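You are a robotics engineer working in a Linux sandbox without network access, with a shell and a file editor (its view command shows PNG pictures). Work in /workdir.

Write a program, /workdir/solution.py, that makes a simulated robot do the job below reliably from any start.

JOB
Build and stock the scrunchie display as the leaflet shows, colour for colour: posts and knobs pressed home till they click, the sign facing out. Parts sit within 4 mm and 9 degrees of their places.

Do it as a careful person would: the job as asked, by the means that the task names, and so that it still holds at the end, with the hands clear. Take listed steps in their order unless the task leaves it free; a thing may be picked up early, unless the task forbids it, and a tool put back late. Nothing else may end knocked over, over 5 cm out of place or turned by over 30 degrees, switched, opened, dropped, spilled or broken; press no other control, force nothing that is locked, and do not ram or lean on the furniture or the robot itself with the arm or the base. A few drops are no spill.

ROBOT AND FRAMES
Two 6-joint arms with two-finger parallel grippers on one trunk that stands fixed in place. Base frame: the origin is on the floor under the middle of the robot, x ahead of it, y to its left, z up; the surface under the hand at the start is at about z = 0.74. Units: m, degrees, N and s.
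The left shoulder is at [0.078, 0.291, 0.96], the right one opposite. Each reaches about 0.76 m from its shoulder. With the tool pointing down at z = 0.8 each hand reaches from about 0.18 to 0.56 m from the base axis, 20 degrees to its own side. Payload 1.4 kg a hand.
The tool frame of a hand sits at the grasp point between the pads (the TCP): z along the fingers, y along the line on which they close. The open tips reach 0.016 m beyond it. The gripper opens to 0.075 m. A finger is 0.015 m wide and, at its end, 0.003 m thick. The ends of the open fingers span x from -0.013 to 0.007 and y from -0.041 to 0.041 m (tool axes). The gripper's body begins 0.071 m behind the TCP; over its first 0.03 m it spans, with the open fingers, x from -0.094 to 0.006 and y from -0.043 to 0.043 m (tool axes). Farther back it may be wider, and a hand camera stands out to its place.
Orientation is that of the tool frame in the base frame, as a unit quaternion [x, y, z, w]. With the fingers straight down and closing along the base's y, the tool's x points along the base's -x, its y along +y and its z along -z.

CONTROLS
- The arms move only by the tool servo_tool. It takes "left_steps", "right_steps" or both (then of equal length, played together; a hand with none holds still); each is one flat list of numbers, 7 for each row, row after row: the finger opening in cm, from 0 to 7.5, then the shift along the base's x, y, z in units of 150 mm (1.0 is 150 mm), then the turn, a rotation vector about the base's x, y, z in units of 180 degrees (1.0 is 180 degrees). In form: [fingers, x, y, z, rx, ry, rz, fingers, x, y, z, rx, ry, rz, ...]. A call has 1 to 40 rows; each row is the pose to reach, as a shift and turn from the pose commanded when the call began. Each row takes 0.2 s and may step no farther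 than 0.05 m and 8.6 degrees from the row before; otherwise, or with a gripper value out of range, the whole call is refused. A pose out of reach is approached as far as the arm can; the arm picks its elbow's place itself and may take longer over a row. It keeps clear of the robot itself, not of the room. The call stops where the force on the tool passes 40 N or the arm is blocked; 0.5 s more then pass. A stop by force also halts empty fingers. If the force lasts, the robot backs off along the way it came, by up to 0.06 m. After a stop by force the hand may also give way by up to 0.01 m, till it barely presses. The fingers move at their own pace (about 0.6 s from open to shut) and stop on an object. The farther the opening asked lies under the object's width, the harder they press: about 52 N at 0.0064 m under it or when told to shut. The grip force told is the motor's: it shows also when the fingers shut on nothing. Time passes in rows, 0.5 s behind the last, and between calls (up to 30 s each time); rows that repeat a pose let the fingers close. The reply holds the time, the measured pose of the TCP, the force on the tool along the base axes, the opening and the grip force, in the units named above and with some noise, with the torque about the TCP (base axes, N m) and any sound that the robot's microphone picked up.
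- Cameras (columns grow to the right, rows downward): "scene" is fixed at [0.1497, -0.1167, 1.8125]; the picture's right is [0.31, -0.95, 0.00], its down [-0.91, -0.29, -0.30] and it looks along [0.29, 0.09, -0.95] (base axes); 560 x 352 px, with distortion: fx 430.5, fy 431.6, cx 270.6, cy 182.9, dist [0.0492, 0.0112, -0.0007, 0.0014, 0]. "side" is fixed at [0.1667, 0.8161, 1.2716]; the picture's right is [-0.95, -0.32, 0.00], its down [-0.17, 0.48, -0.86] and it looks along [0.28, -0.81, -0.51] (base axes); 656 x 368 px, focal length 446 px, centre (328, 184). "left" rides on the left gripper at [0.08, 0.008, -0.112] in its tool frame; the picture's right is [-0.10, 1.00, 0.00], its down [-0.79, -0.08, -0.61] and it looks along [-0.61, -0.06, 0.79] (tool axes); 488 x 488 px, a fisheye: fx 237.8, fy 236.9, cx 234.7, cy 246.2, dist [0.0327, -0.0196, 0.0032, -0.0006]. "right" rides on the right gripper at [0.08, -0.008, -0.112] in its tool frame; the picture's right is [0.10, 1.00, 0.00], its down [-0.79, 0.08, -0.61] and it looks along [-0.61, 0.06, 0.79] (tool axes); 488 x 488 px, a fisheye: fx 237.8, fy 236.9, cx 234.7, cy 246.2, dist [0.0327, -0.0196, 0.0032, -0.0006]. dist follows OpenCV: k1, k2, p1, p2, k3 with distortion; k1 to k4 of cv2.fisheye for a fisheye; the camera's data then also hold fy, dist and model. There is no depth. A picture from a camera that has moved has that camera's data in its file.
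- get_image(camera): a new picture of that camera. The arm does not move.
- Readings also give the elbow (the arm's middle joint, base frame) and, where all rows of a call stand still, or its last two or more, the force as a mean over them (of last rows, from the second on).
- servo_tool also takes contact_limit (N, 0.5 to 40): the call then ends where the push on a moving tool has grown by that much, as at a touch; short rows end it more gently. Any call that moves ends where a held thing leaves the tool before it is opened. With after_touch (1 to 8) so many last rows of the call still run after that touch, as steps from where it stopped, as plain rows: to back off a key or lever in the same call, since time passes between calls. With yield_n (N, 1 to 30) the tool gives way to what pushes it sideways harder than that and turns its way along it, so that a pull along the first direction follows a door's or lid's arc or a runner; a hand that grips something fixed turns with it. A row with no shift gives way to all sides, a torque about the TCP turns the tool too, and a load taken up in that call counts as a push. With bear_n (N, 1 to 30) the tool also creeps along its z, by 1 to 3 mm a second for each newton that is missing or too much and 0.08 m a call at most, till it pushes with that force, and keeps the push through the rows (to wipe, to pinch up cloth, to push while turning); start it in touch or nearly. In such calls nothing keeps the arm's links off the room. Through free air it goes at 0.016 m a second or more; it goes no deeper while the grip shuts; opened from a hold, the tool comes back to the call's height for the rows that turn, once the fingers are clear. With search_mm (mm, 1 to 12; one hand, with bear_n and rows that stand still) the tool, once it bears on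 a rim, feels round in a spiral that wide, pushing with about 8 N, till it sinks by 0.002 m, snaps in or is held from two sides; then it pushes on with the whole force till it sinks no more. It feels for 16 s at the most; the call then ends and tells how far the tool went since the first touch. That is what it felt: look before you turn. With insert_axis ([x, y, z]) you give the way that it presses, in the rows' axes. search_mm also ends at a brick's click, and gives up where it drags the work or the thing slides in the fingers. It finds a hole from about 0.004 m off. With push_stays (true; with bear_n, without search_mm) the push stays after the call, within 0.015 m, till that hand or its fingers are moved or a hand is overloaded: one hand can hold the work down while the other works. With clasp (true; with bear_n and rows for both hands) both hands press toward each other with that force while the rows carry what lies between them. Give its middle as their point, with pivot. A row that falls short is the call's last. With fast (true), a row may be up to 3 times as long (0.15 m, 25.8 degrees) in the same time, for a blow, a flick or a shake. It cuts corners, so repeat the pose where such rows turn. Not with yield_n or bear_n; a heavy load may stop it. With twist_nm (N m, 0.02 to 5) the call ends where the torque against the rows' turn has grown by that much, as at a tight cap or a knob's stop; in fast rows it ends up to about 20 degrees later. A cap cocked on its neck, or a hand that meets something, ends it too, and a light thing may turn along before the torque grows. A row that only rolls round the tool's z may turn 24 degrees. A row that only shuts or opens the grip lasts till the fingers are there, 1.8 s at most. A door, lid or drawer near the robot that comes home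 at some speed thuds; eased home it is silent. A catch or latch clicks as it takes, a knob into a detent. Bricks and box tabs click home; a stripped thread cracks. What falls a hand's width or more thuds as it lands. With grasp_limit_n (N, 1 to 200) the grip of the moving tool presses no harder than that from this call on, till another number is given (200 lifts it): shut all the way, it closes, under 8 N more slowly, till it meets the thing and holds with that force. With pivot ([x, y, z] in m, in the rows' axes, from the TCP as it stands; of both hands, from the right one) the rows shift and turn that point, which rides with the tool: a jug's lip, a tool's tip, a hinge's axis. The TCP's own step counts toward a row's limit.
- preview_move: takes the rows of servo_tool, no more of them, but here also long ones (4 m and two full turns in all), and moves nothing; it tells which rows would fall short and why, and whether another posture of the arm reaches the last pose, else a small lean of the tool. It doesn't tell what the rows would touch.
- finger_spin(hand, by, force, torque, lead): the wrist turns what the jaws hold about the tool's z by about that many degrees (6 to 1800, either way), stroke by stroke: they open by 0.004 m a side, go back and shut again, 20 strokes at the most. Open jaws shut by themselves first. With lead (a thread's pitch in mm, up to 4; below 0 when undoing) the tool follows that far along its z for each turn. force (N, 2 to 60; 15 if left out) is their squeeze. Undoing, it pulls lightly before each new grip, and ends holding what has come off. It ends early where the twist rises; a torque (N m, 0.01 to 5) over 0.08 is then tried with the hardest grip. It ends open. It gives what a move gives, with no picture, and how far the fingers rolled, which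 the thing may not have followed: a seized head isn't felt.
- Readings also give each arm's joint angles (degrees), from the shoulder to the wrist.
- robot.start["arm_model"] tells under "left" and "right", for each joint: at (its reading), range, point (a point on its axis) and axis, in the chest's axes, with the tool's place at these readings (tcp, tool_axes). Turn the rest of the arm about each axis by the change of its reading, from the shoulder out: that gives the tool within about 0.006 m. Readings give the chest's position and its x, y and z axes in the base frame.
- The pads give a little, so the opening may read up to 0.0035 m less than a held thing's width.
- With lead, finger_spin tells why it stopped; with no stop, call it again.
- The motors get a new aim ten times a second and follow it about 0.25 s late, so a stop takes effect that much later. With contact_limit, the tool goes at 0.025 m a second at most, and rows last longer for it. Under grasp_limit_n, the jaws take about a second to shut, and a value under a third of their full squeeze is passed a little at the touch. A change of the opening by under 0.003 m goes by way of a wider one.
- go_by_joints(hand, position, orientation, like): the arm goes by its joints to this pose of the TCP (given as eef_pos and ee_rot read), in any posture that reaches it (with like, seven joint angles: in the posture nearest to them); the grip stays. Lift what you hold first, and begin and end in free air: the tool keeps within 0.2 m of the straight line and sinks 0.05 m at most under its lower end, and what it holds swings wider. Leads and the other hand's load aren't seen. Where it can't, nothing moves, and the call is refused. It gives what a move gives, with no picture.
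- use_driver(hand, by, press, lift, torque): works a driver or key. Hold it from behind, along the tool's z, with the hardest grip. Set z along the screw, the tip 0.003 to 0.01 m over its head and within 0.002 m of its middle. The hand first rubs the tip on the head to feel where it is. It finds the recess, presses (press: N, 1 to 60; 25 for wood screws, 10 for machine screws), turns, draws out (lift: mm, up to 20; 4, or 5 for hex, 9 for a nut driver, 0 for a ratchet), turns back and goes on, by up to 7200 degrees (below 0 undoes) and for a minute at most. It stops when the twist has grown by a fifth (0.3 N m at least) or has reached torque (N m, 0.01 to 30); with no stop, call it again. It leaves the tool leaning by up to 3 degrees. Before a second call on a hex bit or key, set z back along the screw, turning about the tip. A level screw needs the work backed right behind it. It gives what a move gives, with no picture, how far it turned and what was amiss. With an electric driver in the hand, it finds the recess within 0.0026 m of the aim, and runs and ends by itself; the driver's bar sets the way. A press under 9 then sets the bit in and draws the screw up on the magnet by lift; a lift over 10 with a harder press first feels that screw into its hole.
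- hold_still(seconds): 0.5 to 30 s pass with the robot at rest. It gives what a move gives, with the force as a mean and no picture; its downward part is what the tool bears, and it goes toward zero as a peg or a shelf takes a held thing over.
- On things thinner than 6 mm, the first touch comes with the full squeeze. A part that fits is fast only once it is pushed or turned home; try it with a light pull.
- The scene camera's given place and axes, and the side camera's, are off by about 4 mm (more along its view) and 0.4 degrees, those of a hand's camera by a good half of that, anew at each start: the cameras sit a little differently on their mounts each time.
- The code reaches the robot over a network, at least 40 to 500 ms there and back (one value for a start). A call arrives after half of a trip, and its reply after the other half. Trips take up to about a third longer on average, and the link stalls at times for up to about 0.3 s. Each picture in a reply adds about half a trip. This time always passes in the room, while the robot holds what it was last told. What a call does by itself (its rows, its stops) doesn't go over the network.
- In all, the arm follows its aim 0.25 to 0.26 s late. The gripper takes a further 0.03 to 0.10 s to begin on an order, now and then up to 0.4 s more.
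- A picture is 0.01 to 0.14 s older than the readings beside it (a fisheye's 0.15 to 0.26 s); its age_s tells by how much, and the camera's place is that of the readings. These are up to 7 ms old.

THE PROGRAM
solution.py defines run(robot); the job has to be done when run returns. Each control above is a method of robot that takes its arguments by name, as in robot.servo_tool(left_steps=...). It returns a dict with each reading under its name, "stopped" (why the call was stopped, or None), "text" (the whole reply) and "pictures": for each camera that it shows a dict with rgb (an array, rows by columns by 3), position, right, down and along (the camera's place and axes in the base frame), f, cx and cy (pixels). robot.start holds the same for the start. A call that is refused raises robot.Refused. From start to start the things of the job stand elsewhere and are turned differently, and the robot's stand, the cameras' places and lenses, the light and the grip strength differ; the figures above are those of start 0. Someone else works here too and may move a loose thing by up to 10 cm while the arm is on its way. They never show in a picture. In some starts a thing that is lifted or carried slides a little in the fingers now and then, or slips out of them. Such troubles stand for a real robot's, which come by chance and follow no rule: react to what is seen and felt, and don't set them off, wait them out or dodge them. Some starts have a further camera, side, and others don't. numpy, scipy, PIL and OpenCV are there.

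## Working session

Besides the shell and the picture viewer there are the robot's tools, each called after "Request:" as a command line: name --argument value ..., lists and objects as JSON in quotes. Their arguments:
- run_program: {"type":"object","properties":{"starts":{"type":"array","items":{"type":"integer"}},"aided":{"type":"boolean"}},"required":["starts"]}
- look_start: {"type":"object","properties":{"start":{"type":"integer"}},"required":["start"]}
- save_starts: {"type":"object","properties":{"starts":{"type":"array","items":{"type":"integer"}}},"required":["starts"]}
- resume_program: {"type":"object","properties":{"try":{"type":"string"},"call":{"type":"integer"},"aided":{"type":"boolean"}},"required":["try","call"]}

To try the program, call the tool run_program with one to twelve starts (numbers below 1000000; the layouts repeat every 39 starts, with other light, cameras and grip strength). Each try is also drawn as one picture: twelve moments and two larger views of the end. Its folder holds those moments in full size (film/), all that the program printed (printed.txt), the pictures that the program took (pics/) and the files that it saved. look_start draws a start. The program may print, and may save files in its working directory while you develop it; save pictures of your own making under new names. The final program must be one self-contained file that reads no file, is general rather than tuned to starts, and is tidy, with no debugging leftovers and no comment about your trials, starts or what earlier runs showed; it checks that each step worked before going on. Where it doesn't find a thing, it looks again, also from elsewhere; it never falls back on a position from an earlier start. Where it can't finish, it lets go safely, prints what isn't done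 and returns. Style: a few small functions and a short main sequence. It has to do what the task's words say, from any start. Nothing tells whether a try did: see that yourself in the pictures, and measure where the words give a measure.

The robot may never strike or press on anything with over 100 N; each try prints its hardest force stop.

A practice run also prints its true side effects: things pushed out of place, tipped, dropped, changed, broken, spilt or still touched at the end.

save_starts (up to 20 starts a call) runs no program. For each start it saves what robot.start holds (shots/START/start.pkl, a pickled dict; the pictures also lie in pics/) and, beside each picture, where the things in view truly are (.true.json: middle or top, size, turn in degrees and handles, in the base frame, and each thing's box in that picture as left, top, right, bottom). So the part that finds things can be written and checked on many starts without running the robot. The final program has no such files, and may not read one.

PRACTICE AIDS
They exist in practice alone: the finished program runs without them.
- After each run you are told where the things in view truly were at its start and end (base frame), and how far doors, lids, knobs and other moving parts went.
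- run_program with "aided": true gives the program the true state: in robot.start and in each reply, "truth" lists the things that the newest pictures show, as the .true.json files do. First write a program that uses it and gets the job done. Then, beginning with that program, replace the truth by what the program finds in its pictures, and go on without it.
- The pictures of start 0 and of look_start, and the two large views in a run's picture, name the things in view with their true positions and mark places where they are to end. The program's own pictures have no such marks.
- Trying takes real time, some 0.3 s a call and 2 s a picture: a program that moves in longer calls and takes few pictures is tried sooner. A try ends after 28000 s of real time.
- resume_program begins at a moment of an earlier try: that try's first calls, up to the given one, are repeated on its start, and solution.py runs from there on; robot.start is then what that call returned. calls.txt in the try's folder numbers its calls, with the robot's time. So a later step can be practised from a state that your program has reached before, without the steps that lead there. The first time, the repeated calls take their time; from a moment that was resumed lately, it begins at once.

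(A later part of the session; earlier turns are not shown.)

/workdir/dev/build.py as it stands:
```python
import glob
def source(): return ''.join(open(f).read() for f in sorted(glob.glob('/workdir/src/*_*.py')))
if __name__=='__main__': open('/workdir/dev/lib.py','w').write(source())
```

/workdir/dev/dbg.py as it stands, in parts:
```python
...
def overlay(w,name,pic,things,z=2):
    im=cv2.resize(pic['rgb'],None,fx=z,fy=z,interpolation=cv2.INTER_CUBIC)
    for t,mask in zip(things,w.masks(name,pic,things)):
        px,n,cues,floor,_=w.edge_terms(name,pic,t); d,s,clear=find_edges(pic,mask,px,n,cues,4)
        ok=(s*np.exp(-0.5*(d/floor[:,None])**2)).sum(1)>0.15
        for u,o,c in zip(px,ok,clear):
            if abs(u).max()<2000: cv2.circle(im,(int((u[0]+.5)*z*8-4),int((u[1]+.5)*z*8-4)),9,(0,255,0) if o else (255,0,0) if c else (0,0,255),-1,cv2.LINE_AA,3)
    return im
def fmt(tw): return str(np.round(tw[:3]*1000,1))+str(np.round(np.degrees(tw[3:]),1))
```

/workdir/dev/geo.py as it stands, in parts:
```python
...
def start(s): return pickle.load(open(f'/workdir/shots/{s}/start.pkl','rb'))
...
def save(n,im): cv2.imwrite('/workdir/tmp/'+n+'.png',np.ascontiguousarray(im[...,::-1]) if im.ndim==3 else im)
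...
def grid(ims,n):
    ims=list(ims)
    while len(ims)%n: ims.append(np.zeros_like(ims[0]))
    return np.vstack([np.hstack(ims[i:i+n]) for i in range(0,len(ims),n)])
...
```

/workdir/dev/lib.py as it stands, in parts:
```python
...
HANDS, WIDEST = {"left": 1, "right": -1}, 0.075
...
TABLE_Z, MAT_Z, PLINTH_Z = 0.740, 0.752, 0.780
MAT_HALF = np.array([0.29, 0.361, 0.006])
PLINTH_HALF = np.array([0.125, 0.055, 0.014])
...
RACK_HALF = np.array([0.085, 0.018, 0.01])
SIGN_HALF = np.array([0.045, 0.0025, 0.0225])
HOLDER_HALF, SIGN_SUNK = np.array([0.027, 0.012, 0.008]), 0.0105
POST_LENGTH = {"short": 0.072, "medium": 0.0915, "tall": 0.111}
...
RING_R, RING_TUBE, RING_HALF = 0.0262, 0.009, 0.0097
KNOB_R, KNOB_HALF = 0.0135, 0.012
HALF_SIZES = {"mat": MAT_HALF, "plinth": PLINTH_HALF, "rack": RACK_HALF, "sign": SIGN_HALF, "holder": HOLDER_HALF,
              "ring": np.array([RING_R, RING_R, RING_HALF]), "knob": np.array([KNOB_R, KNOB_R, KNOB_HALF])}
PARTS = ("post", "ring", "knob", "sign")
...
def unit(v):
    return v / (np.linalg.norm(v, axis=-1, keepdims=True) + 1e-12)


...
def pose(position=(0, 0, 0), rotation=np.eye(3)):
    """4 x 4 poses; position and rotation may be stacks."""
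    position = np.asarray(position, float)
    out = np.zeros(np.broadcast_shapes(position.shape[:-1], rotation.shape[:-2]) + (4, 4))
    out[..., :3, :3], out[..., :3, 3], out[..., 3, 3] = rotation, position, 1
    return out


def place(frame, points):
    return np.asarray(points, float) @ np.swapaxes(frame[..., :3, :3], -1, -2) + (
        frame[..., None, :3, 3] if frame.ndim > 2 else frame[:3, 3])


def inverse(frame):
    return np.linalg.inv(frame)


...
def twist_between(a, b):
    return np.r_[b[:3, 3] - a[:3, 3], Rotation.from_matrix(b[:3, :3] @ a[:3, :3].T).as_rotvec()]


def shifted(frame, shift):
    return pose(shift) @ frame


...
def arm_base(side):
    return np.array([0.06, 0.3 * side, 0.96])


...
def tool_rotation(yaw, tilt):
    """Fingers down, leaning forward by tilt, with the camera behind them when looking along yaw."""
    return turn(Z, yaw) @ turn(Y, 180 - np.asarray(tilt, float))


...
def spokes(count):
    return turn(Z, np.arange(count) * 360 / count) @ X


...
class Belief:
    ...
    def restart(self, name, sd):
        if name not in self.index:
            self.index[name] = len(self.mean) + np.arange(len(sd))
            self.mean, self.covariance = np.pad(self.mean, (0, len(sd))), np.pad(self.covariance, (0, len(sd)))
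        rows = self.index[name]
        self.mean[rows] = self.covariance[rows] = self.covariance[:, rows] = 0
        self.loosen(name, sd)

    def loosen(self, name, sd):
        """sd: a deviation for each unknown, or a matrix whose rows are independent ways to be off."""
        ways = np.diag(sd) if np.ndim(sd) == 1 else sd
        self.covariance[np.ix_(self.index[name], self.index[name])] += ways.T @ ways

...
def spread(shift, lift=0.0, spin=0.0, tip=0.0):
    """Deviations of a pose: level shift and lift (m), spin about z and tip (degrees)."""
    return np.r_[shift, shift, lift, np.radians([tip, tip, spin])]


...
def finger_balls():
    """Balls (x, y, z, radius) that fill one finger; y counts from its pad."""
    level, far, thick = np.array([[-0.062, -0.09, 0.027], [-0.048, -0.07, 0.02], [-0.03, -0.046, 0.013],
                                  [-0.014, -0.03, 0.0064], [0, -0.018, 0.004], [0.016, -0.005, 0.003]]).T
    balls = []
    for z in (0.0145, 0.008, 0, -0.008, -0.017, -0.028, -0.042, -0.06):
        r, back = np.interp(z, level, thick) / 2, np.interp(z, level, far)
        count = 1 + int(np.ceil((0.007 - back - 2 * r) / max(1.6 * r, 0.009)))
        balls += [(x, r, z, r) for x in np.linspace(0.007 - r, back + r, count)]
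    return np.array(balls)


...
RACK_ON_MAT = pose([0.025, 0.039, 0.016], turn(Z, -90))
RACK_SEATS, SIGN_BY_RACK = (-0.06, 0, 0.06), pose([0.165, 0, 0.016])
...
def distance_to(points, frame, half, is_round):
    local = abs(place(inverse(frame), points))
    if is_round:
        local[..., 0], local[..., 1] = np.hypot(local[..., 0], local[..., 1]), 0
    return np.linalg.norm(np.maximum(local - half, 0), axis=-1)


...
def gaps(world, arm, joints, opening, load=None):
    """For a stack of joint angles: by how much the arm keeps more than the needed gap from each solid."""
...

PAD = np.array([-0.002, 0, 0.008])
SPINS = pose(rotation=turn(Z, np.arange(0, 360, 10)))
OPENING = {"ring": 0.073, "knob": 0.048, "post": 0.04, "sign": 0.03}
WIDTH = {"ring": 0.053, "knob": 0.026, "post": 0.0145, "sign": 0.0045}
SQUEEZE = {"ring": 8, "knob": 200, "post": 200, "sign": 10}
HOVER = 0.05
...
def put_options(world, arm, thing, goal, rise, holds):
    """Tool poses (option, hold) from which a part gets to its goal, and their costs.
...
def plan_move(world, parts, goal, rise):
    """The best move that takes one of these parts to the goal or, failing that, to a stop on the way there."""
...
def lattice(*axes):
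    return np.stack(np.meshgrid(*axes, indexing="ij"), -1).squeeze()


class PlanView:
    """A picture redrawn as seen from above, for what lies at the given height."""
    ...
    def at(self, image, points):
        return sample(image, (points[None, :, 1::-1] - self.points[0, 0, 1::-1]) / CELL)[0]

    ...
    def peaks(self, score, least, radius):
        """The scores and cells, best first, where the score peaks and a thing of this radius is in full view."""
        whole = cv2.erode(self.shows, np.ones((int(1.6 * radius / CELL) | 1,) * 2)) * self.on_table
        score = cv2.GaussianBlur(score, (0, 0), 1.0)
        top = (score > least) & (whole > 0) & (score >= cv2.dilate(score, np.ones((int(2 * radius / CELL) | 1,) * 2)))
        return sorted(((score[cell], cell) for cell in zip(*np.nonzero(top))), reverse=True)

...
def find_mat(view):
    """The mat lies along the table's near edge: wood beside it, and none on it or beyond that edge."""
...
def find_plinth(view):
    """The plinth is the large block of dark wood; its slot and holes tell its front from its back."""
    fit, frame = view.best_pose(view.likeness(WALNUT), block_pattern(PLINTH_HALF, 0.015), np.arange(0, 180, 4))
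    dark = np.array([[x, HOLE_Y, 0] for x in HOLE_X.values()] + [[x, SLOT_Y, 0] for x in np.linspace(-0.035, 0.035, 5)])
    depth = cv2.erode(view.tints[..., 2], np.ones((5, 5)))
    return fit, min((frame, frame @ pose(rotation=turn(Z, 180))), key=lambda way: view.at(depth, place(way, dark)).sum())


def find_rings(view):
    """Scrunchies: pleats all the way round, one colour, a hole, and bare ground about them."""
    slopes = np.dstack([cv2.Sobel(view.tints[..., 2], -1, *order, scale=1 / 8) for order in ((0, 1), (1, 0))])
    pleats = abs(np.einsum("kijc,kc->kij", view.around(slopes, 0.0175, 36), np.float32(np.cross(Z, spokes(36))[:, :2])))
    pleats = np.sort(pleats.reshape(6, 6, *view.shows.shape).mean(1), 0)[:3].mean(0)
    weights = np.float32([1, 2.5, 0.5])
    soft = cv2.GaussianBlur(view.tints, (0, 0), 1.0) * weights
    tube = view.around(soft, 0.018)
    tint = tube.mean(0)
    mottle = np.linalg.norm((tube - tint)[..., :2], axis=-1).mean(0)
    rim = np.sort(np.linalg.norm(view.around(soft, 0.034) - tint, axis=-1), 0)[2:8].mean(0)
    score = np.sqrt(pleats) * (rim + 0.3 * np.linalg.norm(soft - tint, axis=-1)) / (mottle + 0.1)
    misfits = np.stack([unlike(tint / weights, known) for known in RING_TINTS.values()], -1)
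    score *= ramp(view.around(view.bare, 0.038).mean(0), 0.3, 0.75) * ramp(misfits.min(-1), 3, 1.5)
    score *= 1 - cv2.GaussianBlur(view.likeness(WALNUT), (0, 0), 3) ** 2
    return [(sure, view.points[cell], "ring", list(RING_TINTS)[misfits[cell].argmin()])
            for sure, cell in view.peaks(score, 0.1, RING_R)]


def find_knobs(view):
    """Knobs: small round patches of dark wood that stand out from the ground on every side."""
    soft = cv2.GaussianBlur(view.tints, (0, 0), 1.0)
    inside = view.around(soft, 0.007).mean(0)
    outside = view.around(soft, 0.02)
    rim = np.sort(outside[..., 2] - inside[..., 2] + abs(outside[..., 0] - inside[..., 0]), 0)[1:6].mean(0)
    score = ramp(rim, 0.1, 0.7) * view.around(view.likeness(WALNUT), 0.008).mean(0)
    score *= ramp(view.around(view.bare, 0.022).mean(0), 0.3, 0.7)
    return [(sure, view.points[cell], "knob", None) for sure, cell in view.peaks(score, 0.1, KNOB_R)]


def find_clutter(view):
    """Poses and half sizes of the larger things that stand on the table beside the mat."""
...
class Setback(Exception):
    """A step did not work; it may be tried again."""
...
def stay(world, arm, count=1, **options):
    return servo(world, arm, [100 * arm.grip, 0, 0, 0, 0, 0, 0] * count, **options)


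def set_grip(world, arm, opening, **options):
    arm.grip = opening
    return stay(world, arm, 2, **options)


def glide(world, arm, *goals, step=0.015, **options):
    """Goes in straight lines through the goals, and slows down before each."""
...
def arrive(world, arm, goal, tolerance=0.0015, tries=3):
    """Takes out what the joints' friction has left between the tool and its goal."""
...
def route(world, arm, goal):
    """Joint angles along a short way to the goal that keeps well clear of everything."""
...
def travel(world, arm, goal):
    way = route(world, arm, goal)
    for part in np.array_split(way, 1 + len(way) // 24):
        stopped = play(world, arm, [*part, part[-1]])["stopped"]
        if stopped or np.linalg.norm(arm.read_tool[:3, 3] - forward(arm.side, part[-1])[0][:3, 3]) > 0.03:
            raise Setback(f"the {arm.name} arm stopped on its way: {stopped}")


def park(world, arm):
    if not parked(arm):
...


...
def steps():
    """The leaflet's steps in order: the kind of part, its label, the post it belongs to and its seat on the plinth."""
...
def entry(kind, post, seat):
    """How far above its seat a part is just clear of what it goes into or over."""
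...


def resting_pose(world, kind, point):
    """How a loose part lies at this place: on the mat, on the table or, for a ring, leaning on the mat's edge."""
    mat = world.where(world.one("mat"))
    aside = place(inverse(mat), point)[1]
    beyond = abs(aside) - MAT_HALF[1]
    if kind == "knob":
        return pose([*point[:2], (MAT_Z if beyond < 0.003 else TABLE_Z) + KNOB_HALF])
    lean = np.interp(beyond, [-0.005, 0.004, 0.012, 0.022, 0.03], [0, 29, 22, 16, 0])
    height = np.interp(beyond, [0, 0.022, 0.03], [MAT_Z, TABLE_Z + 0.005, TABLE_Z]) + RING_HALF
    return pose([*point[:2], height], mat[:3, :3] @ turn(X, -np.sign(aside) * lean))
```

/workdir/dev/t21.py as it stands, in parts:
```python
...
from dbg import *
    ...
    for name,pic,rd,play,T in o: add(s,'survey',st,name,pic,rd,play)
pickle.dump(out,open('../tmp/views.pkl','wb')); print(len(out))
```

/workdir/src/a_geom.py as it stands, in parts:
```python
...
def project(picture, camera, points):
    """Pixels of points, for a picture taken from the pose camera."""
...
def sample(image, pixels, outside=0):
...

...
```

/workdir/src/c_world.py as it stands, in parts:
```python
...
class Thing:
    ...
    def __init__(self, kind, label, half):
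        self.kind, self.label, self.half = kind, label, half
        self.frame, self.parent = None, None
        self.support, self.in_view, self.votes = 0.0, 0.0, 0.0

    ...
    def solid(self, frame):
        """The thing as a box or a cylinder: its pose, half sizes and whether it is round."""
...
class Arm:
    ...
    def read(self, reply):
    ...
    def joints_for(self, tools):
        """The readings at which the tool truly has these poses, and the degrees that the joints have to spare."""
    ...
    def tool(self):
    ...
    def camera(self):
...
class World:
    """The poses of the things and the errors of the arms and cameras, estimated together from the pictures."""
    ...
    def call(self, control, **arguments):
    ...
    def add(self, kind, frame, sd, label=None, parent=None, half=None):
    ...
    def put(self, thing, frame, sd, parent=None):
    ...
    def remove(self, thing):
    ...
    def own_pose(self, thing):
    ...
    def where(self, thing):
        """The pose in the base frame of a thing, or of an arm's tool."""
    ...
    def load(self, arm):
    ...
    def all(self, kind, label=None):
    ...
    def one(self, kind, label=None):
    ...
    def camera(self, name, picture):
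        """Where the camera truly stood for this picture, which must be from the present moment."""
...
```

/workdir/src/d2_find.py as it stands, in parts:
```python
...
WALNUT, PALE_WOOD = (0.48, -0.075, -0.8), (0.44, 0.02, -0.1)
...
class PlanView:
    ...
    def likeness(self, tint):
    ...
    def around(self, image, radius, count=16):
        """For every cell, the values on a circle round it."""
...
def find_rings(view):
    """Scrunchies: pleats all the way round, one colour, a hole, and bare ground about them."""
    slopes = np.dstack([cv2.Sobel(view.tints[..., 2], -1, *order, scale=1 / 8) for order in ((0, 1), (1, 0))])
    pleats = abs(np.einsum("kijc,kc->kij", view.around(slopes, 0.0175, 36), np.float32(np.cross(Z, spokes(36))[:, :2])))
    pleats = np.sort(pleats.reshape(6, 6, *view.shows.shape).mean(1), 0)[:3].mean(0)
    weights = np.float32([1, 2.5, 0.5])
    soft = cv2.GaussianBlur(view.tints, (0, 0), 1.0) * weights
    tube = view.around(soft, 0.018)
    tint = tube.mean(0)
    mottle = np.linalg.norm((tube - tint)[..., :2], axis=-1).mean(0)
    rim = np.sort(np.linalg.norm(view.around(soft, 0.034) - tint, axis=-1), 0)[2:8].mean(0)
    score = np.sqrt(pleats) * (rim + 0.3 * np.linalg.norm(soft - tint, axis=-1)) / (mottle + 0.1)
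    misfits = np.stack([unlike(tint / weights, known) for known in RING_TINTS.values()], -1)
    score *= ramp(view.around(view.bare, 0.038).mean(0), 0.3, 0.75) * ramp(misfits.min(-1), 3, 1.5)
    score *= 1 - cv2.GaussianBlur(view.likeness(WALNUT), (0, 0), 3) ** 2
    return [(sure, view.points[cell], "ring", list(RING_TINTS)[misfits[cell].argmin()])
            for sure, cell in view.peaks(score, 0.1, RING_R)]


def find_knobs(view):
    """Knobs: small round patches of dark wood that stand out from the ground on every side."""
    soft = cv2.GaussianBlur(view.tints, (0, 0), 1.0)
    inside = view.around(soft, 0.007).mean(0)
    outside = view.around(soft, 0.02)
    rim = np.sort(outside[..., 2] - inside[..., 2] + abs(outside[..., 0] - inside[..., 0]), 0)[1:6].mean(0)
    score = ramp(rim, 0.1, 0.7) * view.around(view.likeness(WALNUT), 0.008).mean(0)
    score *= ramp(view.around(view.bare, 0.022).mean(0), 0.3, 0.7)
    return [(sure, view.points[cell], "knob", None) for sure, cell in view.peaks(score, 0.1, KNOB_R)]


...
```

```bash
cd /workdir; export OMP_NUM_THREADS=1 OPENBLAS_NUM_THREADS=1; python - <<'E'
s=open('src/d1_plan.py').read()
s=s.replace('''    balls = []
    for z in (0.0145, 0.008, 0,''','''    balls = [(-0.003, 0.0015, 0.0145, 0.0015)]
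    for z in (0.0108, 0.005, -0.001,''').replace('PAD = np.array([-0.002, 0, 0.008])','PAD = np.array([-0.001, 0, 0.008])')
open('src/d1_plan.py','w').write(s)
s=open('src/d2_find.py').read()
s=s.replace("view.peaks(score, 0.1, RING_R)","view.peaks(score, 0.2, RING_R)").replace("view.peaks(score, 0.1, KNOB_R)","view.peaks(score, 0.3, KNOB_R)")
open('src/d2_find.py','w').write(s)
s=open('src/f_job.py').read()
a=s.index('def resting_pose'); rest=s[a:]; open('src/f_job.py','w').write(s[:a].rstrip()+'\n')
open('src/e2_watch.py','w').write('''

# ---------------------------------------------------------------- keeping track of the things

'''+rest+'''

def loose_parts(world):
    return [thing for thing in world.things if thing.kind in ("ring", "knob") and not thing.parent]


def sightings(world, view):
    """The rings and knobs in a view that are no piece of something else, the surest first."""
    taken = [(*thing.solid(world.where(thing)), 0.01) for thing in world.things
             if thing.kind in ("rack", "holder", "clutter", "plinth") or thing.kind == "sign" and not thing.held]
    found = []
    for sure, point, kind, label in sorted(find_rings(view) + find_knobs(view), key=lambda seen: -seen[0]):
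        if all(distance_to(point, *shape) > gap for *shape, gap in taken):
            taken.append((pose(point), HALF_SIZES[kind], True, HALF_SIZES["knob"][0] - 0.005))
            found.append((sure, point, kind, label))
    return found


def notice(world, name, picture, **region):
    """Brings the list of loose rings and knobs up to date with what a picture shows."""
    view, known = PlanView(world, name, picture, MAT_Z + 0.009, **region), loose_parts(world)
    for sure, point, kind, label in sightings(world, view):
        same = [thing for thing in known if thing.kind == kind and np.linalg.norm((world.where(thing)[:3, 3] - point)[:2]) < 0.025]
        thing = same[0] if same else world.add(kind, pose(point), spread(0), label)
        if same:
            known.remove(thing)
        if not same or np.linalg.norm((world.where(thing)[:3, 3] - point)[:2]) > 0.012:
            world.put(thing, resting_pose(world, kind, point), spread(0.004, 0.001))
        if sure > thing.sure:
            thing.sure, thing.label = sure, label
    for thing in known:
        if view.at(view.shows * view.on_table, world.where(thing)[:3, 3] + spokes(12) * (thing.half[0] + 0.014)).min() > 0.99:
            world.remove(thing)


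def picture_from(world, name):
    world.call("hold_still", seconds=0.5)
    return world.call("get_image", camera=name)["pictures"][name]


def look(world, arm, *things):
    """Takes a picture with the hand's camera and refines the estimates of the arm and of these things."""
    picture = picture_from(world, arm.name)
    world.belief.restart((arm.name, "wobble"), spread(0.0008, 0.0008, 0.2, 0.2))
    world.match(arm.name, picture, [None, world.one("mat"), world.one("plinth"), world.one("rack")])
    if things:
        world.match(arm.name, picture, things)
    return picture


def overview(world):
    for arm in world.arms.values():
        park(world, arm)
    return picture_from(world, "scene")


def find_fixtures(world):
    """Finds the mat, the plinth, the rack and what stands beside the mat, from above."""
    mat = world.add("mat", pose([0.6, 0, MAT_Z - MAT_HALF[2]]), spread(0))
    picture, near = overview(world), dict(centre=(0.43, 0), half=(0.31, 0.68))
    mat_fit, frame = find_mat(PlanView(world, "scene", picture, MAT_Z, **near))
    world.put(mat, shifted(frame, -MAT_HALF * Z), spread(0.01, 0, 1.5))
    plinth_fit, frame = find_plinth(PlanView(world, "scene", picture, PLINTH_Z, **near))
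    plinth = world.add("plinth", shifted(frame, -PLINTH_HALF * Z), spread(0.01, 0, 3))
    if mat_fit < 0.7 or plinth_fit < 0.4:
        raise Setback("the mat and the plinth are not to be seen")
    world.match("scene", picture, [mat, plinth])
    rack = world.add("rack", world.where(mat) @ RACK_ON_MAT, spread(0.005, 0, 1))
    world.add("sign", SIGN_BY_RACK, spread(0.001, 0.0005, 0.5, 0.5), parent=rack)
    world.add("holder", shifted(SIGN_BY_RACK, (SIGN_SUNK - SIGN_HALF - HOLDER_HALF) * Z), spread(0), parent=rack)
    for frame, half in find_clutter(PlanView(world, "scene", picture, TABLE_Z + 0.01)):
        world.add("clutter", frame, spread(0), half=half)
    notice(world, "scene", picture)


def vantage(world, arm, point, height, swing):
    """A comfortable tool pose at this height from which the hand's camera has a point in the middle of its picture."""
    heading = np.degrees(np.arctan2(*(point - arm_base(arm.side))[1::-1]))
    yaws, tilts = lattice(heading + swing + np.arange(-40, 41, 10), np.arange(0, 41, 10)).reshape(-1, 2).T
    rotations = tool_rotation(yaws, tilts)
    sight = rotations @ unit(np.array([-0.3, 0, 1]))
    tools = pose(point - sight * (point[2] - height) / sight[:, 2:], rotations)
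    joints, spare = arm.joints_for(tools)
    room = gaps(world, arm, joints, WIDEST).min(1)
    return tools[np.argmax(np.minimum(spare, 12) + 1000 * np.minimum(room, 0.04) - abs(yaws - heading - swing) / 10 - tilts / 15)]


def tell_posts(world, arm, picture):
    """For each seat of the rack and each length of post: how well such a post would fit the picture."""
    votes = np.zeros((len(RACK_SEATS), len(POST_LENGTH)))
    for (i, x), (j, label) in product(enumerate(RACK_SEATS), enumerate(POST_LENGTH)):
        post = world.add("post", pose([x, 0, RACK_HALF[2]]), spread(0.001, 0.0005, 0, 0.5), label, world.one("rack"))
        saved = world.belief.mean.copy(), world.belief.covariance.copy()
        world.match(arm.name, picture, [post])
        votes[i, j], (world.belief.mean, world.belief.covariance) = post.votes, saved
        world.remove(post)
    return votes


def get_bearings(world):
    """Each hand looks at the mat, the plinth and the rack, to learn where it truly is and which post stands where."""
    mat, plinth, rack = (world.where(world.one(kind)) for kind in ("mat", "plinth", "rack"))
    votes = 0
    for arm in world.arms.values():
        for point, height, swing in ((place(mat, [-0.13, 0.17 * arm.side, 0]), 0.96, 0), (plinth[:3, 3], 0.94, 30 * arm.side),
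                                     (plinth[:3, 3], 0.92, -30 * arm.side), (rack[:3, 3] + 0.03 * Z, 0.92, 25 * arm.side)):
            travel(world, arm, vantage(world, arm, point, height, swing))
            picture = look(world, arm)
        votes = votes + tell_posts(world, arm, picture)
        park(world, arm)
    order = max(permutations(range(3)), key=lambda order: votes[range(3), order].sum())
    for x, k in zip(RACK_SEATS, order):
        world.add("post", pose([x, 0, RACK_HALF[2]]), spread(0.001, 0.0005, 0, 0.5), list(POST_LENGTH)[k], world.one("rack"))
''')
s=open('src/c_world.py').read()
s=s.replace("self.support, self.in_view, self.votes = 0.0, 0.0, 0.0","self.sure = self.support = self.in_view = self.votes = 0.0")
open('src/c_world.py','w').write(s)
E
mv src/e_move.py src/e1_move.py
cat >> src/f_job.py <<'E'


def other_arm(world, arm):
    return next(other for other in world.arms.values() if other is not arm)


def check_grip(world, arm):
    part = world.load(arm)
    if abs(arm.opening - WIDTH[part.kind]) > 0.003 + 0.07 * WIDTH[part.kind]:
        world.remove(part) if part.kind in ("ring", "knob") else None
        raise Setback(f"the {part.kind} is not in the hand as it should be ({1000 * arm.opening:.1f} mm)")


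def take(world, move):
    """Looks closely at a part, grips it and lifts it."""
    part, arm = move.thing, move.arm
    planned = world.where(part)

    def aim(height):
        return shifted(world.where(part) @ move.turn @ move.hold, height * Z)

    park(world, other_arm(world, arm))
    arm.grip = WIDEST
    travel(world, arm, aim(HOVER))
    if part.parent:
        look(world, arm, part)
    else:
        picture = look(world, arm)
        notice(world, arm.name, picture, centre=planned[:2, 3], half=(0.16, 0.16))
        if part not in world.things or np.linalg.norm(world.where(part)[:3, 3] - planned[:3, 3]) > 0.02:
            raise Setback(f"the {part.kind} is not where it was")
        world.belief.loosen(part, spread(0.003))
        world.match(arm.name, picture, [part])
    glide(world, arm, aim(0.022))
    look(world, arm, part)
    arm.grip = OPENING[part.kind]
    arrive(world, arm, aim(0.022), 0.002)
    glide(world, arm, aim(0), step=0.008)
    arrive(world, arm, aim(0))
    set_grip(world, arm, 0, grasp_limit_n=SQUEEZE[part.kind])
    frame = inverse(arm.tool()) @ world.where(part) @ move.turn
    frame[1, 3] = 0
    world.put(part, frame, np.r_[0.002, 0.0007, 0.002, np.radians([1, 3, 1])], arm)
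    check_grip(world, arm)
    glide(world, arm, shifted(arm.tool(), 0.035 * Z), step=0.007)
    if part.kind == "sign":
        set_grip(world, arm, 0, grasp_limit_n=30)
    check_grip(world, arm)
    look(world, arm, part)


def bring(world, arm, goal, rise, *guides):
    """Carries the held part to just above its goal (a function), and returns a function for the tool's way down."""
    part = world.load(arm)
    tools, costs = put_options(world, arm, part, goal(), rise + 0.02, inverse(world.own_pose(part))[None])
    if not np.isfinite(costs.min()):
        raise Setback(f"the hand cannot get the {part.kind} to its place")
    offset = inverse(goal()) @ tools[costs.argmin(), 0] @ world.own_pose(part)

    def aim(height):
        return shifted(goal() @ offset @ inverse(world.own_pose(part)), height * Z)

    rise -= offset[2, 3]
    travel(world, arm, aim(rise + 0.02))
    for height in (rise + 0.01, rise):
        check_grip(world, arm)
        look(world, arm, part, *guides)
        glide(world, arm, aim(height), step=0.008)
    arrive(world, arm, aim(rise), 0.001)
    return aim, rise


def let_go(world, arm, frame, parent, rise):
    part = world.load(arm)
    set_grip(world, arm, min(WIDEST, arm.opening + 0.012))
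    world.put(part, frame, spread(0.001, 0.002, 1, 1), parent)
    glide(world, arm, shifted(arm.tool(), rise * Z))
    look(world, arm, part)


def fit(world, kind, label, post, seat):
    """One step of the leaflet."""
    plinth, rise = world.one("plinth"), entry(kind, post, seat) + 0.004

    def goal():
        return world.where(plinth) @ seat

    while True:
        parts = [part for part in world.all(kind, label) if not part.fitted]
        if not parts:
            raise Setback(f"no {label or ''} {kind} is to be seen")
        move = plan_move(world, parts, target := goal(), rise + 0.02)
        if not np.isfinite(move.cost):
            raise Setback(f"the {kind} is out of reach")
        take(world, move)
        arm = move.arm
        if move.goal is target:
            break
        aim, _ = bring(world, arm, lambda: move.goal, 0.01)
        glide(world, arm, aim(0), step=0.006)
        let_go(world, arm, move.goal, None, 0.04)
    aim, rise = bring(world, arm, goal, rise, *([world.one("post", post)] if kind in ("ring", "knob") else []))
    if kind == "ring":
        glide(world, arm, aim(rise - 0.02), aim(0.001), step=0.007)
    else:
        reply = stay(world, arm, 3, bear_n=8 if kind == "sign" else 20, search_mm=4, insert_axis=[0, 0, -1])
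    let_go(world, arm, seat, plinth, max(rise + 0.01, 0.04))


def run(robot):
    world = World(robot)
    find_fixtures(world)
    get_bearings(world)
    for step in steps():
        for attempt in range(3):
            try:
                fit(world, *step)
                break
            except Setback as reason:
                print("setback:", reason)
                for arm in world.arms.values():
                    if world.load(arm):
                        return
                    set_grip(world, arm, WIDEST)
                notice(world, "scene", overview(world))
E
cd dev; cat > harness.py <<'E'
"""dev wrappers: log calls, snapshots and overlays"""
import pickle, time, os, sys, cv2, traceback, functools, numpy as np
import lib, dbg
from lib import *
np.set_printoptions(precision=4,suppress=True,linewidth=200)
S={'n':0,'truth':None,'t0':time.time(),'w':None}
def log(*a):
    with open('trace.txt','a') as f: print(f"{S['n']:3d}",*a,file=f)
class Spy:
    def __init__(s,robot): s.r=robot; s.start=robot.start; s.Refused=robot.Refused; S['truth']=robot.start.get('truth')
    def __getattr__(s,n):
        def f(**k):
            o=getattr(s.r,n)(**k); S['n']+=1
            if o.get('truth'): S['truth']=o['truth']
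            if n=='servo_tool':
                h='left' if 'left_steps' in k else 'right'; opt={a:b for a,b in k.items() if 'steps' not in a and a!='insert_axis'}
                if o.get('stopped') or 'heard' in o or opt: log('  servo',h,opt,'stopped',o.get('stopped'),'heard',o.get('heard'),'w',o[h+'_width'],'F',o[h+'_ft_force'],[v for a,v in o.items() if 'went' in a])
            return o
        return f
def near(w,t):
    T=S['truth']
    if not T or t.kind not in PARTS+('plinth',): return ''
    f=t.solid(w.where(t))[0]; key={'ring':'scrunchie','post':str(t.label)+' post','knob':'knob','sign':'sign','plinth':'plinth'}[t.kind]
    c=[x for x in T if key in x['name']]
    if not c: return ''
    x=min(c,key=lambda x:np.linalg.norm(x['centre']-f[:3,3]))
    d=f[:3,3]-x['centre']
    if np.linalg.norm(d)>0.05: return ''
    return f"err {np.round(d*1000,1)} tilt {x['tilt']:.0f}/{np.degrees(np.arccos(min(1,f[2,2]))):.0f}"
_match=World.match
def match(w,name,pic,things):
    S['w']=w; probe=sys._getframe(1).f_code.co_name.startswith(('tell_','votes_'))
    if not probe:
        r,w.robot=w.robot,None; os.makedirs('snap',exist_ok=True); k=S['k']=S.get('k',0)+1
        if S.get('snapn')!=S['n']: S['snapn']=S['n']; pickle.dump((w,name,pic,S['truth']),open(f'snap/{S["n"]:03d}_{name}.pkl','wb'))
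        w.robot=r; before={t:w.where(t) for t in things if t}; tool=w.arms[name].tool() if name in HANDS else None
    _match(w,name,pic,things)
    if probe: return
    if S.get('ovn')!=S['n']: S['ovn']=S['n']; S['ov']=[]
    S['ov']+=[t for t in things if t not in S['ov']]; os.makedirs('ov',exist_ok=True)
    cv2.imwrite(f'ov/{S["n"]:03d}_{name}.jpg',dbg.overlay(w,name,pic,[t for t in S['ov'] if t is None or t in w.things])[:,:,::-1])
    log('   ',name,dbg.fmt(twist_between(tool,w.arms[name].tool())) if tool is not None and None in things else '',*[f"{t.kind[:3]} {t.support:.2f}/{t.in_view:.1f} "+(dbg.fmt(twist_between(before[t],w.where(t)))+' '+near(w,t) if t.kind in PARTS else '') for t in things if t])
def traced(name,show):
    f=getattr(lib,name)
    @functools.wraps(f)
    def g(*a,**k):
        o=f(*a,**k); log(name,show(o,*a,**k)); return o
    setattr(lib,name,g)
def go(robot,main=None):
    World.match=match
    traced('plan_move',lambda m,w,parts,goal,rise:f"{m.thing.kind} {m.thing.label} at {w.where(m.thing)[:3,3].round(3)} cost {m.cost:.1f} {m.arm.name} tilt {np.degrees(np.arctan2(-m.hold[2,0],-m.hold[2,2])):.0f} {'direct' if m.goal is goal else 'relay'}")
    traced('sightings',lambda o,*a:[f"{l or k} {s:.2f} {p[0]:.3f},{p[1]:.3f}" for s,p,k,l in o])
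    traced('tell_posts',lambda o,*a:o.round(0).tolist())
    lib.print=lambda *a:(log('PRINT',*a),print(S['n'],*a))
    try: (main or lib.run)(Spy(robot))
    except Exception: traceback.print_exc(file=sys.stdout)
    print('calls',S['n'],'real',round(time.time()-S['t0']))
E
python build.py; cat > ../solution.py <<'E'
import sys; sys.path.insert(0,'/workdir/dev')
import harness
def run(robot): harness.go(robot)
E
cat > t32.py <<'E'
# dry run of the opening on recorded pictures
from dbg import *
import lib
for s in (39,40,41,42):
    st,o=pickle.load(open(f'../runs/009_start{s}/survey.pkl','rb'))
    class F: start=st
    w=World(F)
    for a in w.arms.values(): a.read(o[0][2])
    lib.overview=lambda w:o[0][1]
    find_fixtures(w); print(s,[(t.label or t.kind,round(float(t.sure),2)) for t in w.things[5:]])
    for arm in w.arms.values():
        T=vantage(w,arm,w.where(w.one('rack'))[:3,3]+0.03*Z,0.92,25*arm.side); print(T[:3,3],arm.joints_for(T)[1],len(route(w,arm,T)))
E
time python t32.py
```

```text
39 [('clutter', 0.0), ('clutter', 0.0), ('gold', 1.41), ('gold', 1.35), ('green', 1.17), ('pink', 1.05), ('green', 1.0), ('pink', 0.98), ('knob', 0.94), ('knob', 0.9), ('green', 0.87), ('knob', 0.65), ('cream', 0.53), ('cream', 0.52)]
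[0.4519 0.0702 0.92  ] 16.233370207371486 23
[0.4236 0.0451 0.92  ] 13.618240503227174 28
40 [('clutter', 0.0), ('clutter', 0.0), ('clutter', 0.0), ('gold', 1.72), ('gold', 1.31), ('green', 1.0), ('green', 1.0), ('green', 0.96), ('knob', 0.96), ('knob', 0.93), ('knob', 0.79), ('pink', 0.78), ('pink', 0.62), ('cream', 0.61), ('cream', 0.53)]
[0.5264 0.1548 0.92  ] 17.30088415638254 22
[0.4316 0.1238 0.92  ] 17.349771862220976 33
41 [('clutter', 0.0), ('clutter', 0.0), ('clutter', 0.0), ('gold', 1.82), ('green', 1.11), ('gold', 1.1), ('green', 1.04), ('green', 1.02), ('knob', 0.96), ('knob', 0.95), ('knob', 0.93), ('pink', 0.81), ('pink', 0.8), ('cream', 0.53), ('cream', 0.49)]
[0.4802 0.0651 0.92  ] 19.10512733426233 24
[0.442  0.0417 0.92  ] 20.85827046503901 29
42 [('clutter', 0.0), ('clutter', 0.0), ('clutter', 0.0), ('gold', 1.11), ('gold', 0.91), ('pink', 0.86), ('knob', 0.83), ('pink', 0.81), ('green', 0.8), ('knob', 0.8), ('knob', 0.76), ('green', 0.75), ('green', 0.49), ('cream', 0.4), ('knob', 0.38)]
[0.4742 0.0218 0.92  ] 14.344806580213255 26
[ 0.4344 -0.0012  0.92  ] 27.617530581041898 26
real	0m15.196s
user	0m14.202s
sys	0m1.908s
```

```bash
cd /workdir; export OMP_NUM_THREADS=1 OPENBLAS_NUM_THREADS=1; python - <<'E'
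s=open('src/d2_find.py').read()
s=s.replace("    score *= 1 - cv2.GaussianBlur(view.likeness(WALNUT), (0, 0), 3) ** 2\n","")
s=s.replace("view.around(view.likeness(WALNUT), 0.008).mean(0)\n","view.around(view.likeness(WALNUT), 0.0095).mean(0)\n")
open('src/d2_find.py','w').write(s)
E
cd dev; python build.py; python t21.py; cat > t25.py <<'E'
from dbg import *
import sys
from multiprocessing import Pool
V=pickle.load(open('../tmp/views.pkl','rb'))
def job(i):
    s,tag,name,pic,w=V[i]; rows=[]; v=PlanView(w,name,pic,0.761,(0.45,0.05),(0.32,0.62))
    sp=[x for x in V if x[0]==s and x[2]=='scene'][0]
    for fr,h in find_clutter(PlanView(sp[4],'scene',sp[3],0.75)): w.add('clutter',fr,spread(0),half=h)
    R=loose_parts(w); P=np.array([w.where(t)[:3,3] for t in R]); got=set()
    for sc,p,kind,lbl in sightings(w,v):
        e=np.linalg.norm((P-p)[:,:2],axis=1); k=e.argmin(); true=e[k]<0.022
        if true: got.add(k)
        rows.append(dict(i=i,s=s,name=name,lbl=(R[k].label or 'knob') if true else 'none',cls=lbl or 'knob',sc=sc,e=e[k],p=p))
    for k,t in enumerate(R):
        if k not in got and v.at(v.shows*v.on_table,P[k]+spokes(12)*(t.half[0]+0.014)).min()>0.99: rows.append(dict(i=i,s=s,name=name,lbl=t.label or 'knob',cls='miss',sc=0,e=0,p=P[k]))
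    return rows
with Pool(2) as p: rows=sum(p.map(job,range(len(V))),[])
for r in rows:
    if r['lbl']=='none' and r['cls']=='knob':
        third=max([q for q in rows if q['s']%39==r['s']%39 and q['cls']=='knob' and q['lbl'] in('none','third')],key=lambda q:q['sc'])
        if np.linalg.norm(third['p']-r['p'])<0.025 and third['sc']>0.6: r['lbl']='third'
ok=lambda r:r['lbl']==r['cls'] or r['lbl']=='third'
for k in('knob','cream','green','pink','gold'): print(k,np.percentile([r['sc'] for r in rows if ok(r) and r['cls']==k],[0,2,10,50]).round(2))
B=sorted([r for r in rows if not ok(r) and r['cls'] not in('red','teal')],key=lambda r:(r['lbl']=='none',-r['sc'])); print(len(B)); ims=[]
for r in B[:48]:
    s,tag,name,pic,w=V[r['i']]; g=lattice(np.linspace(.06,-.06,130),np.linspace(.06,-.06,130),[0])+r['p']
    im=sample(pic['rgb'],project(pic,w.camera(name,pic),g)); cv2.putText(im,f"{s}{name[0]} {r['sc']:.2f} {r['cls']}",(2,12),0,0.42,(255,0,0) if r['lbl']=='none' else (0,0,255)); ims.append(im)
geo.save('a',geo.grid(ims,12))
E
time python t25.py
```

```text
146
knob [0.32 0.41 0.55 0.77]
cream [0.21 0.31 0.41 0.55]
green [0.21 0.52 0.71 1.03]
pink [0.26 0.46 0.67 0.91]
gold [0.4  0.62 0.85 1.4 ]
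22
real	1m15.395s
user	2m11.593s
sys	0m12.385s
```

View /workdir/tmp/a.png

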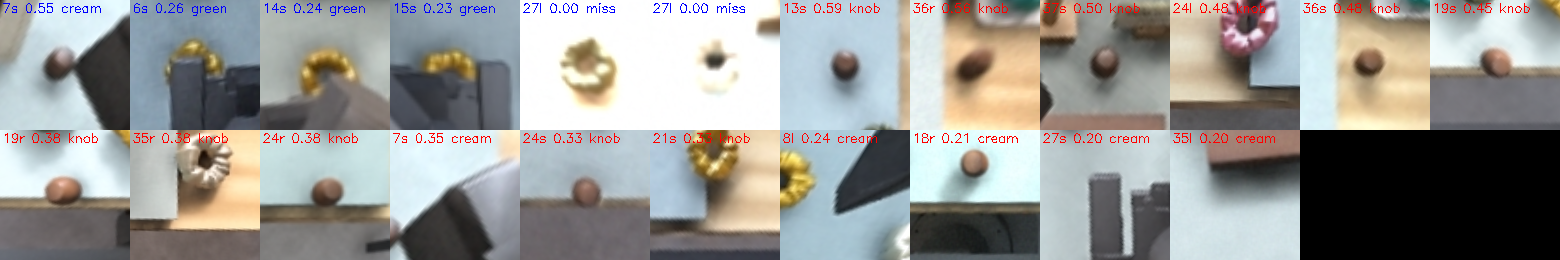

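Request:
run_program --starts '[6,22]' --aided true

```text
start 6: the program ran to its end; ended at 949 s after 489 calls; force stops 0; side effects: none; picture: runs/011_start6/film.png
truly, at the start (base frame, m): display plinth middle [0.322, -0.02, 0.766], turned -90.0 degrees; pink sample scrunchie middle [0.373, 0.363, 0.756], turned 164.0 degrees; green sample scrunchie middle [0.368, -0.189, 0.762], turned -178.0 degrees; green sample scrunchie middle [0.191, 0.046, 0.762], turned -170.0 degrees; cream sample scrunchie middle [0.231, -0.361, 0.762], turned -179.0 degrees; pink sample scrunchie middle [0.335, 0.223, 0.762], turned 67.0 degrees; gold sample scrunchie middle [0.202, -0.156, 0.762], turned -89.0 degrees; gold sample scrunchie middle [0.234, 0.217, 0.762], turned 7.0 degrees; green sample scrunchie middle [0.495, -0.303, 0.762], turned -40.0 degrees; cream sample scrunchie middle [0.45, 0.174, 0.762], turned 2.0 degrees; name sign middle [0.467, -0.145, 0.778], turned -90.0 degrees; short post middle [0.467, 0.02, 0.79], turned -90.0 degrees; post knob middle [0.367, -0.407, 0.752], turned -15.0 degrees; tall post middle [0.467, -0.04, 0.81], turned -90.0 degrees; post knob middle [0.414, 0.005, 0.764], turned -178.0 degrees; medium post middle [0.467, 0.08, 0.8], turned -90.0 degrees
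truly, at the end (base frame, m): display plinth middle [0.322, -0.02, 0.766], turned -90.0 degrees; pink sample scrunchie middle [0.338, 0.061, 0.79], turned -8.0 degrees; green sample scrunchie middle [0.368, -0.189, 0.762], turned -178.0 degrees; green sample scrunchie middle [0.191, 0.046, 0.762], turned -170.0 degrees; cream sample scrunchie middle [0.231, -0.361, 0.762], turned -179.0 degrees; pink sample scrunchie middle [0.336, -0.031, 0.817], turned 27.0 degrees; gold sample scrunchie middle [0.202, -0.156, 0.762], turned -89.0 degrees; gold sample scrunchie middle [0.234, 0.217, 0.762], turned 7.0 degrees; green sample scrunchie middle [0.342, -0.022, 0.799], turned 20.0 degrees; cream sample scrunchie middle [0.339, -0.101, 0.799], turned -28.0 degrees; name sign middle [0.285, -0.021, 0.792], turned -90.0 degrees; short post middle [0.338, 0.06, 0.798], turned -52.0 degrees; post knob middle [0.367, -0.407, 0.752], turned -15.0 degrees; tall post middle [0.313, 0.019, 0.788], turned -143.0 degrees; post knob middle [0.414, 0.005, 0.764], turned -178.0 degrees; medium post middle [0.335, -0.071, 0.788], turned 36.0 degrees
150 setback: the left arm stopped on its way: None
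184 setback: the right arm stopped on its way: None
191 setback: the left arm stopped on its way: None
199 setback: the left arm stopped on its way: None
207 setback: the right arm stopped on its way: None
215 setback: the right arm stopped on its way: None
223 setback: the right arm stopped on its way: None
232 setback: the ring is not where it was
250 setback: the ring is not in the hand as it should be (0.0 mm)
258 setback: the ring is not where it was
264 setback: the left arm stopped on its way: None
270 setback: the left arm stopped on its way: None
276 setback: the left arm stopped on its way: None
338 setback: the left arm stopped on its way: None
345 setback: the left arm stopped on its way: None
353 setback: the left arm stopped on its way: None
363 setback: the knob is not where it was
373 setback: the knob is not where it was
383 setback: the knob is not where it was
393 setback: the knob is not where it was
403 setback: the knob is not where it was
423 setback: the knob is not in the hand as it should be (0.0 mm)
432 setback: the knob is not where it was
442 setback: the knob is not where it was
452 setback: the knob is not where it was
calls 489 real 1416

start 22: the program ran to its end; ended at 814 s after 496 calls; force stops 0; side effects: none; picture: runs/011_start22/film.png
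truly, at the start (base frame, m): display plinth middle [0.472, 0.03, 0.766], turned -90.0 degrees; pink sample scrunchie middle [0.319, 0.124, 0.762], turned 136.0 degrees; green sample scrunchie middle [0.349, -0.06, 0.762], turned 130.0 degrees; green sample scrunchie middle [0.412, 0.3, 0.762], turned -31.0 degrees; cream sample scrunchie middle [0.453, -0.281, 0.762], turned 180.0 degrees; pink sample scrunchie middle [0.529, 0.324, 0.762], turned 98.0 degrees; gold sample scrunchie middle [0.327, -0.171, 0.762], turned -10.0 degrees; gold sample scrunchie middle [0.448, 0.438, 0.75], turned 152.0 degrees; green sample scrunchie middle [0.416, -0.177, 0.762], turned 81.0 degrees; cream sample scrunchie middle [0.526, 0.233, 0.762], turned 167.0 degrees; name sign middle [0.617, -0.095, 0.778], turned -90.0 degrees; short post middle [0.617, 0.07, 0.79], turned -90.0 degrees; post knob middle [0.493, -0.355, 0.752], turned -112.0 degrees; tall post middle [0.617, 0.01, 0.81], turned -90.0 degrees; post knob middle [0.631, -0.236, 0.764], turned -4.0 degrees; medium post middle [0.617, 0.13, 0.8], turned -90.0 degrees
truly, at the end (base frame, m): display plinth middle [0.472, 0.03, 0.766], turned -90.0 degrees; pink sample scrunchie middle [0.509, 0.169, 0.777], turned 59.0 degrees; green sample scrunchie middle [0.492, 0.026, 0.798], turned 133.0 degrees; green sample scrunchie middle [0.485, 0.243, 0.762], turned 36.0 degrees; cream sample scrunchie middle [0.492, -0.05, 0.829], turned -164.0 degrees; pink sample scrunchie middle [0.563, -0.02, 0.777], turned -13.0 degrees; gold sample scrunchie middle [0.492, -0.051, 0.79], turned 41.0 degrees; gold sample scrunchie middle [0.534, -0.01, 0.798], turned -65.0 degrees; green sample scrunchie middle [0.491, -0.053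, 0.809], turned 50.0 degrees; cream sample scrunchie middle [0.575, 0.014, 0.77], turned 18.0 degrees; name sign middle [0.427, 0.033, 0.809], turned -89.0 degrees; short post middle [0.482, 0.134, 0.788], turned 57.0 degrees; post knob middle [0.491, -0.051, 0.848], turned -14.0 degrees; tall post middle [0.452, 0.057, 0.788], turned -128.0 degrees; post knob middle [0.558, 0.052, 0.765], turned -67.0 degrees; medium post middle [0.595, -0.03, 0.76], turned 9.0 degrees
calls 496 real 1556
```

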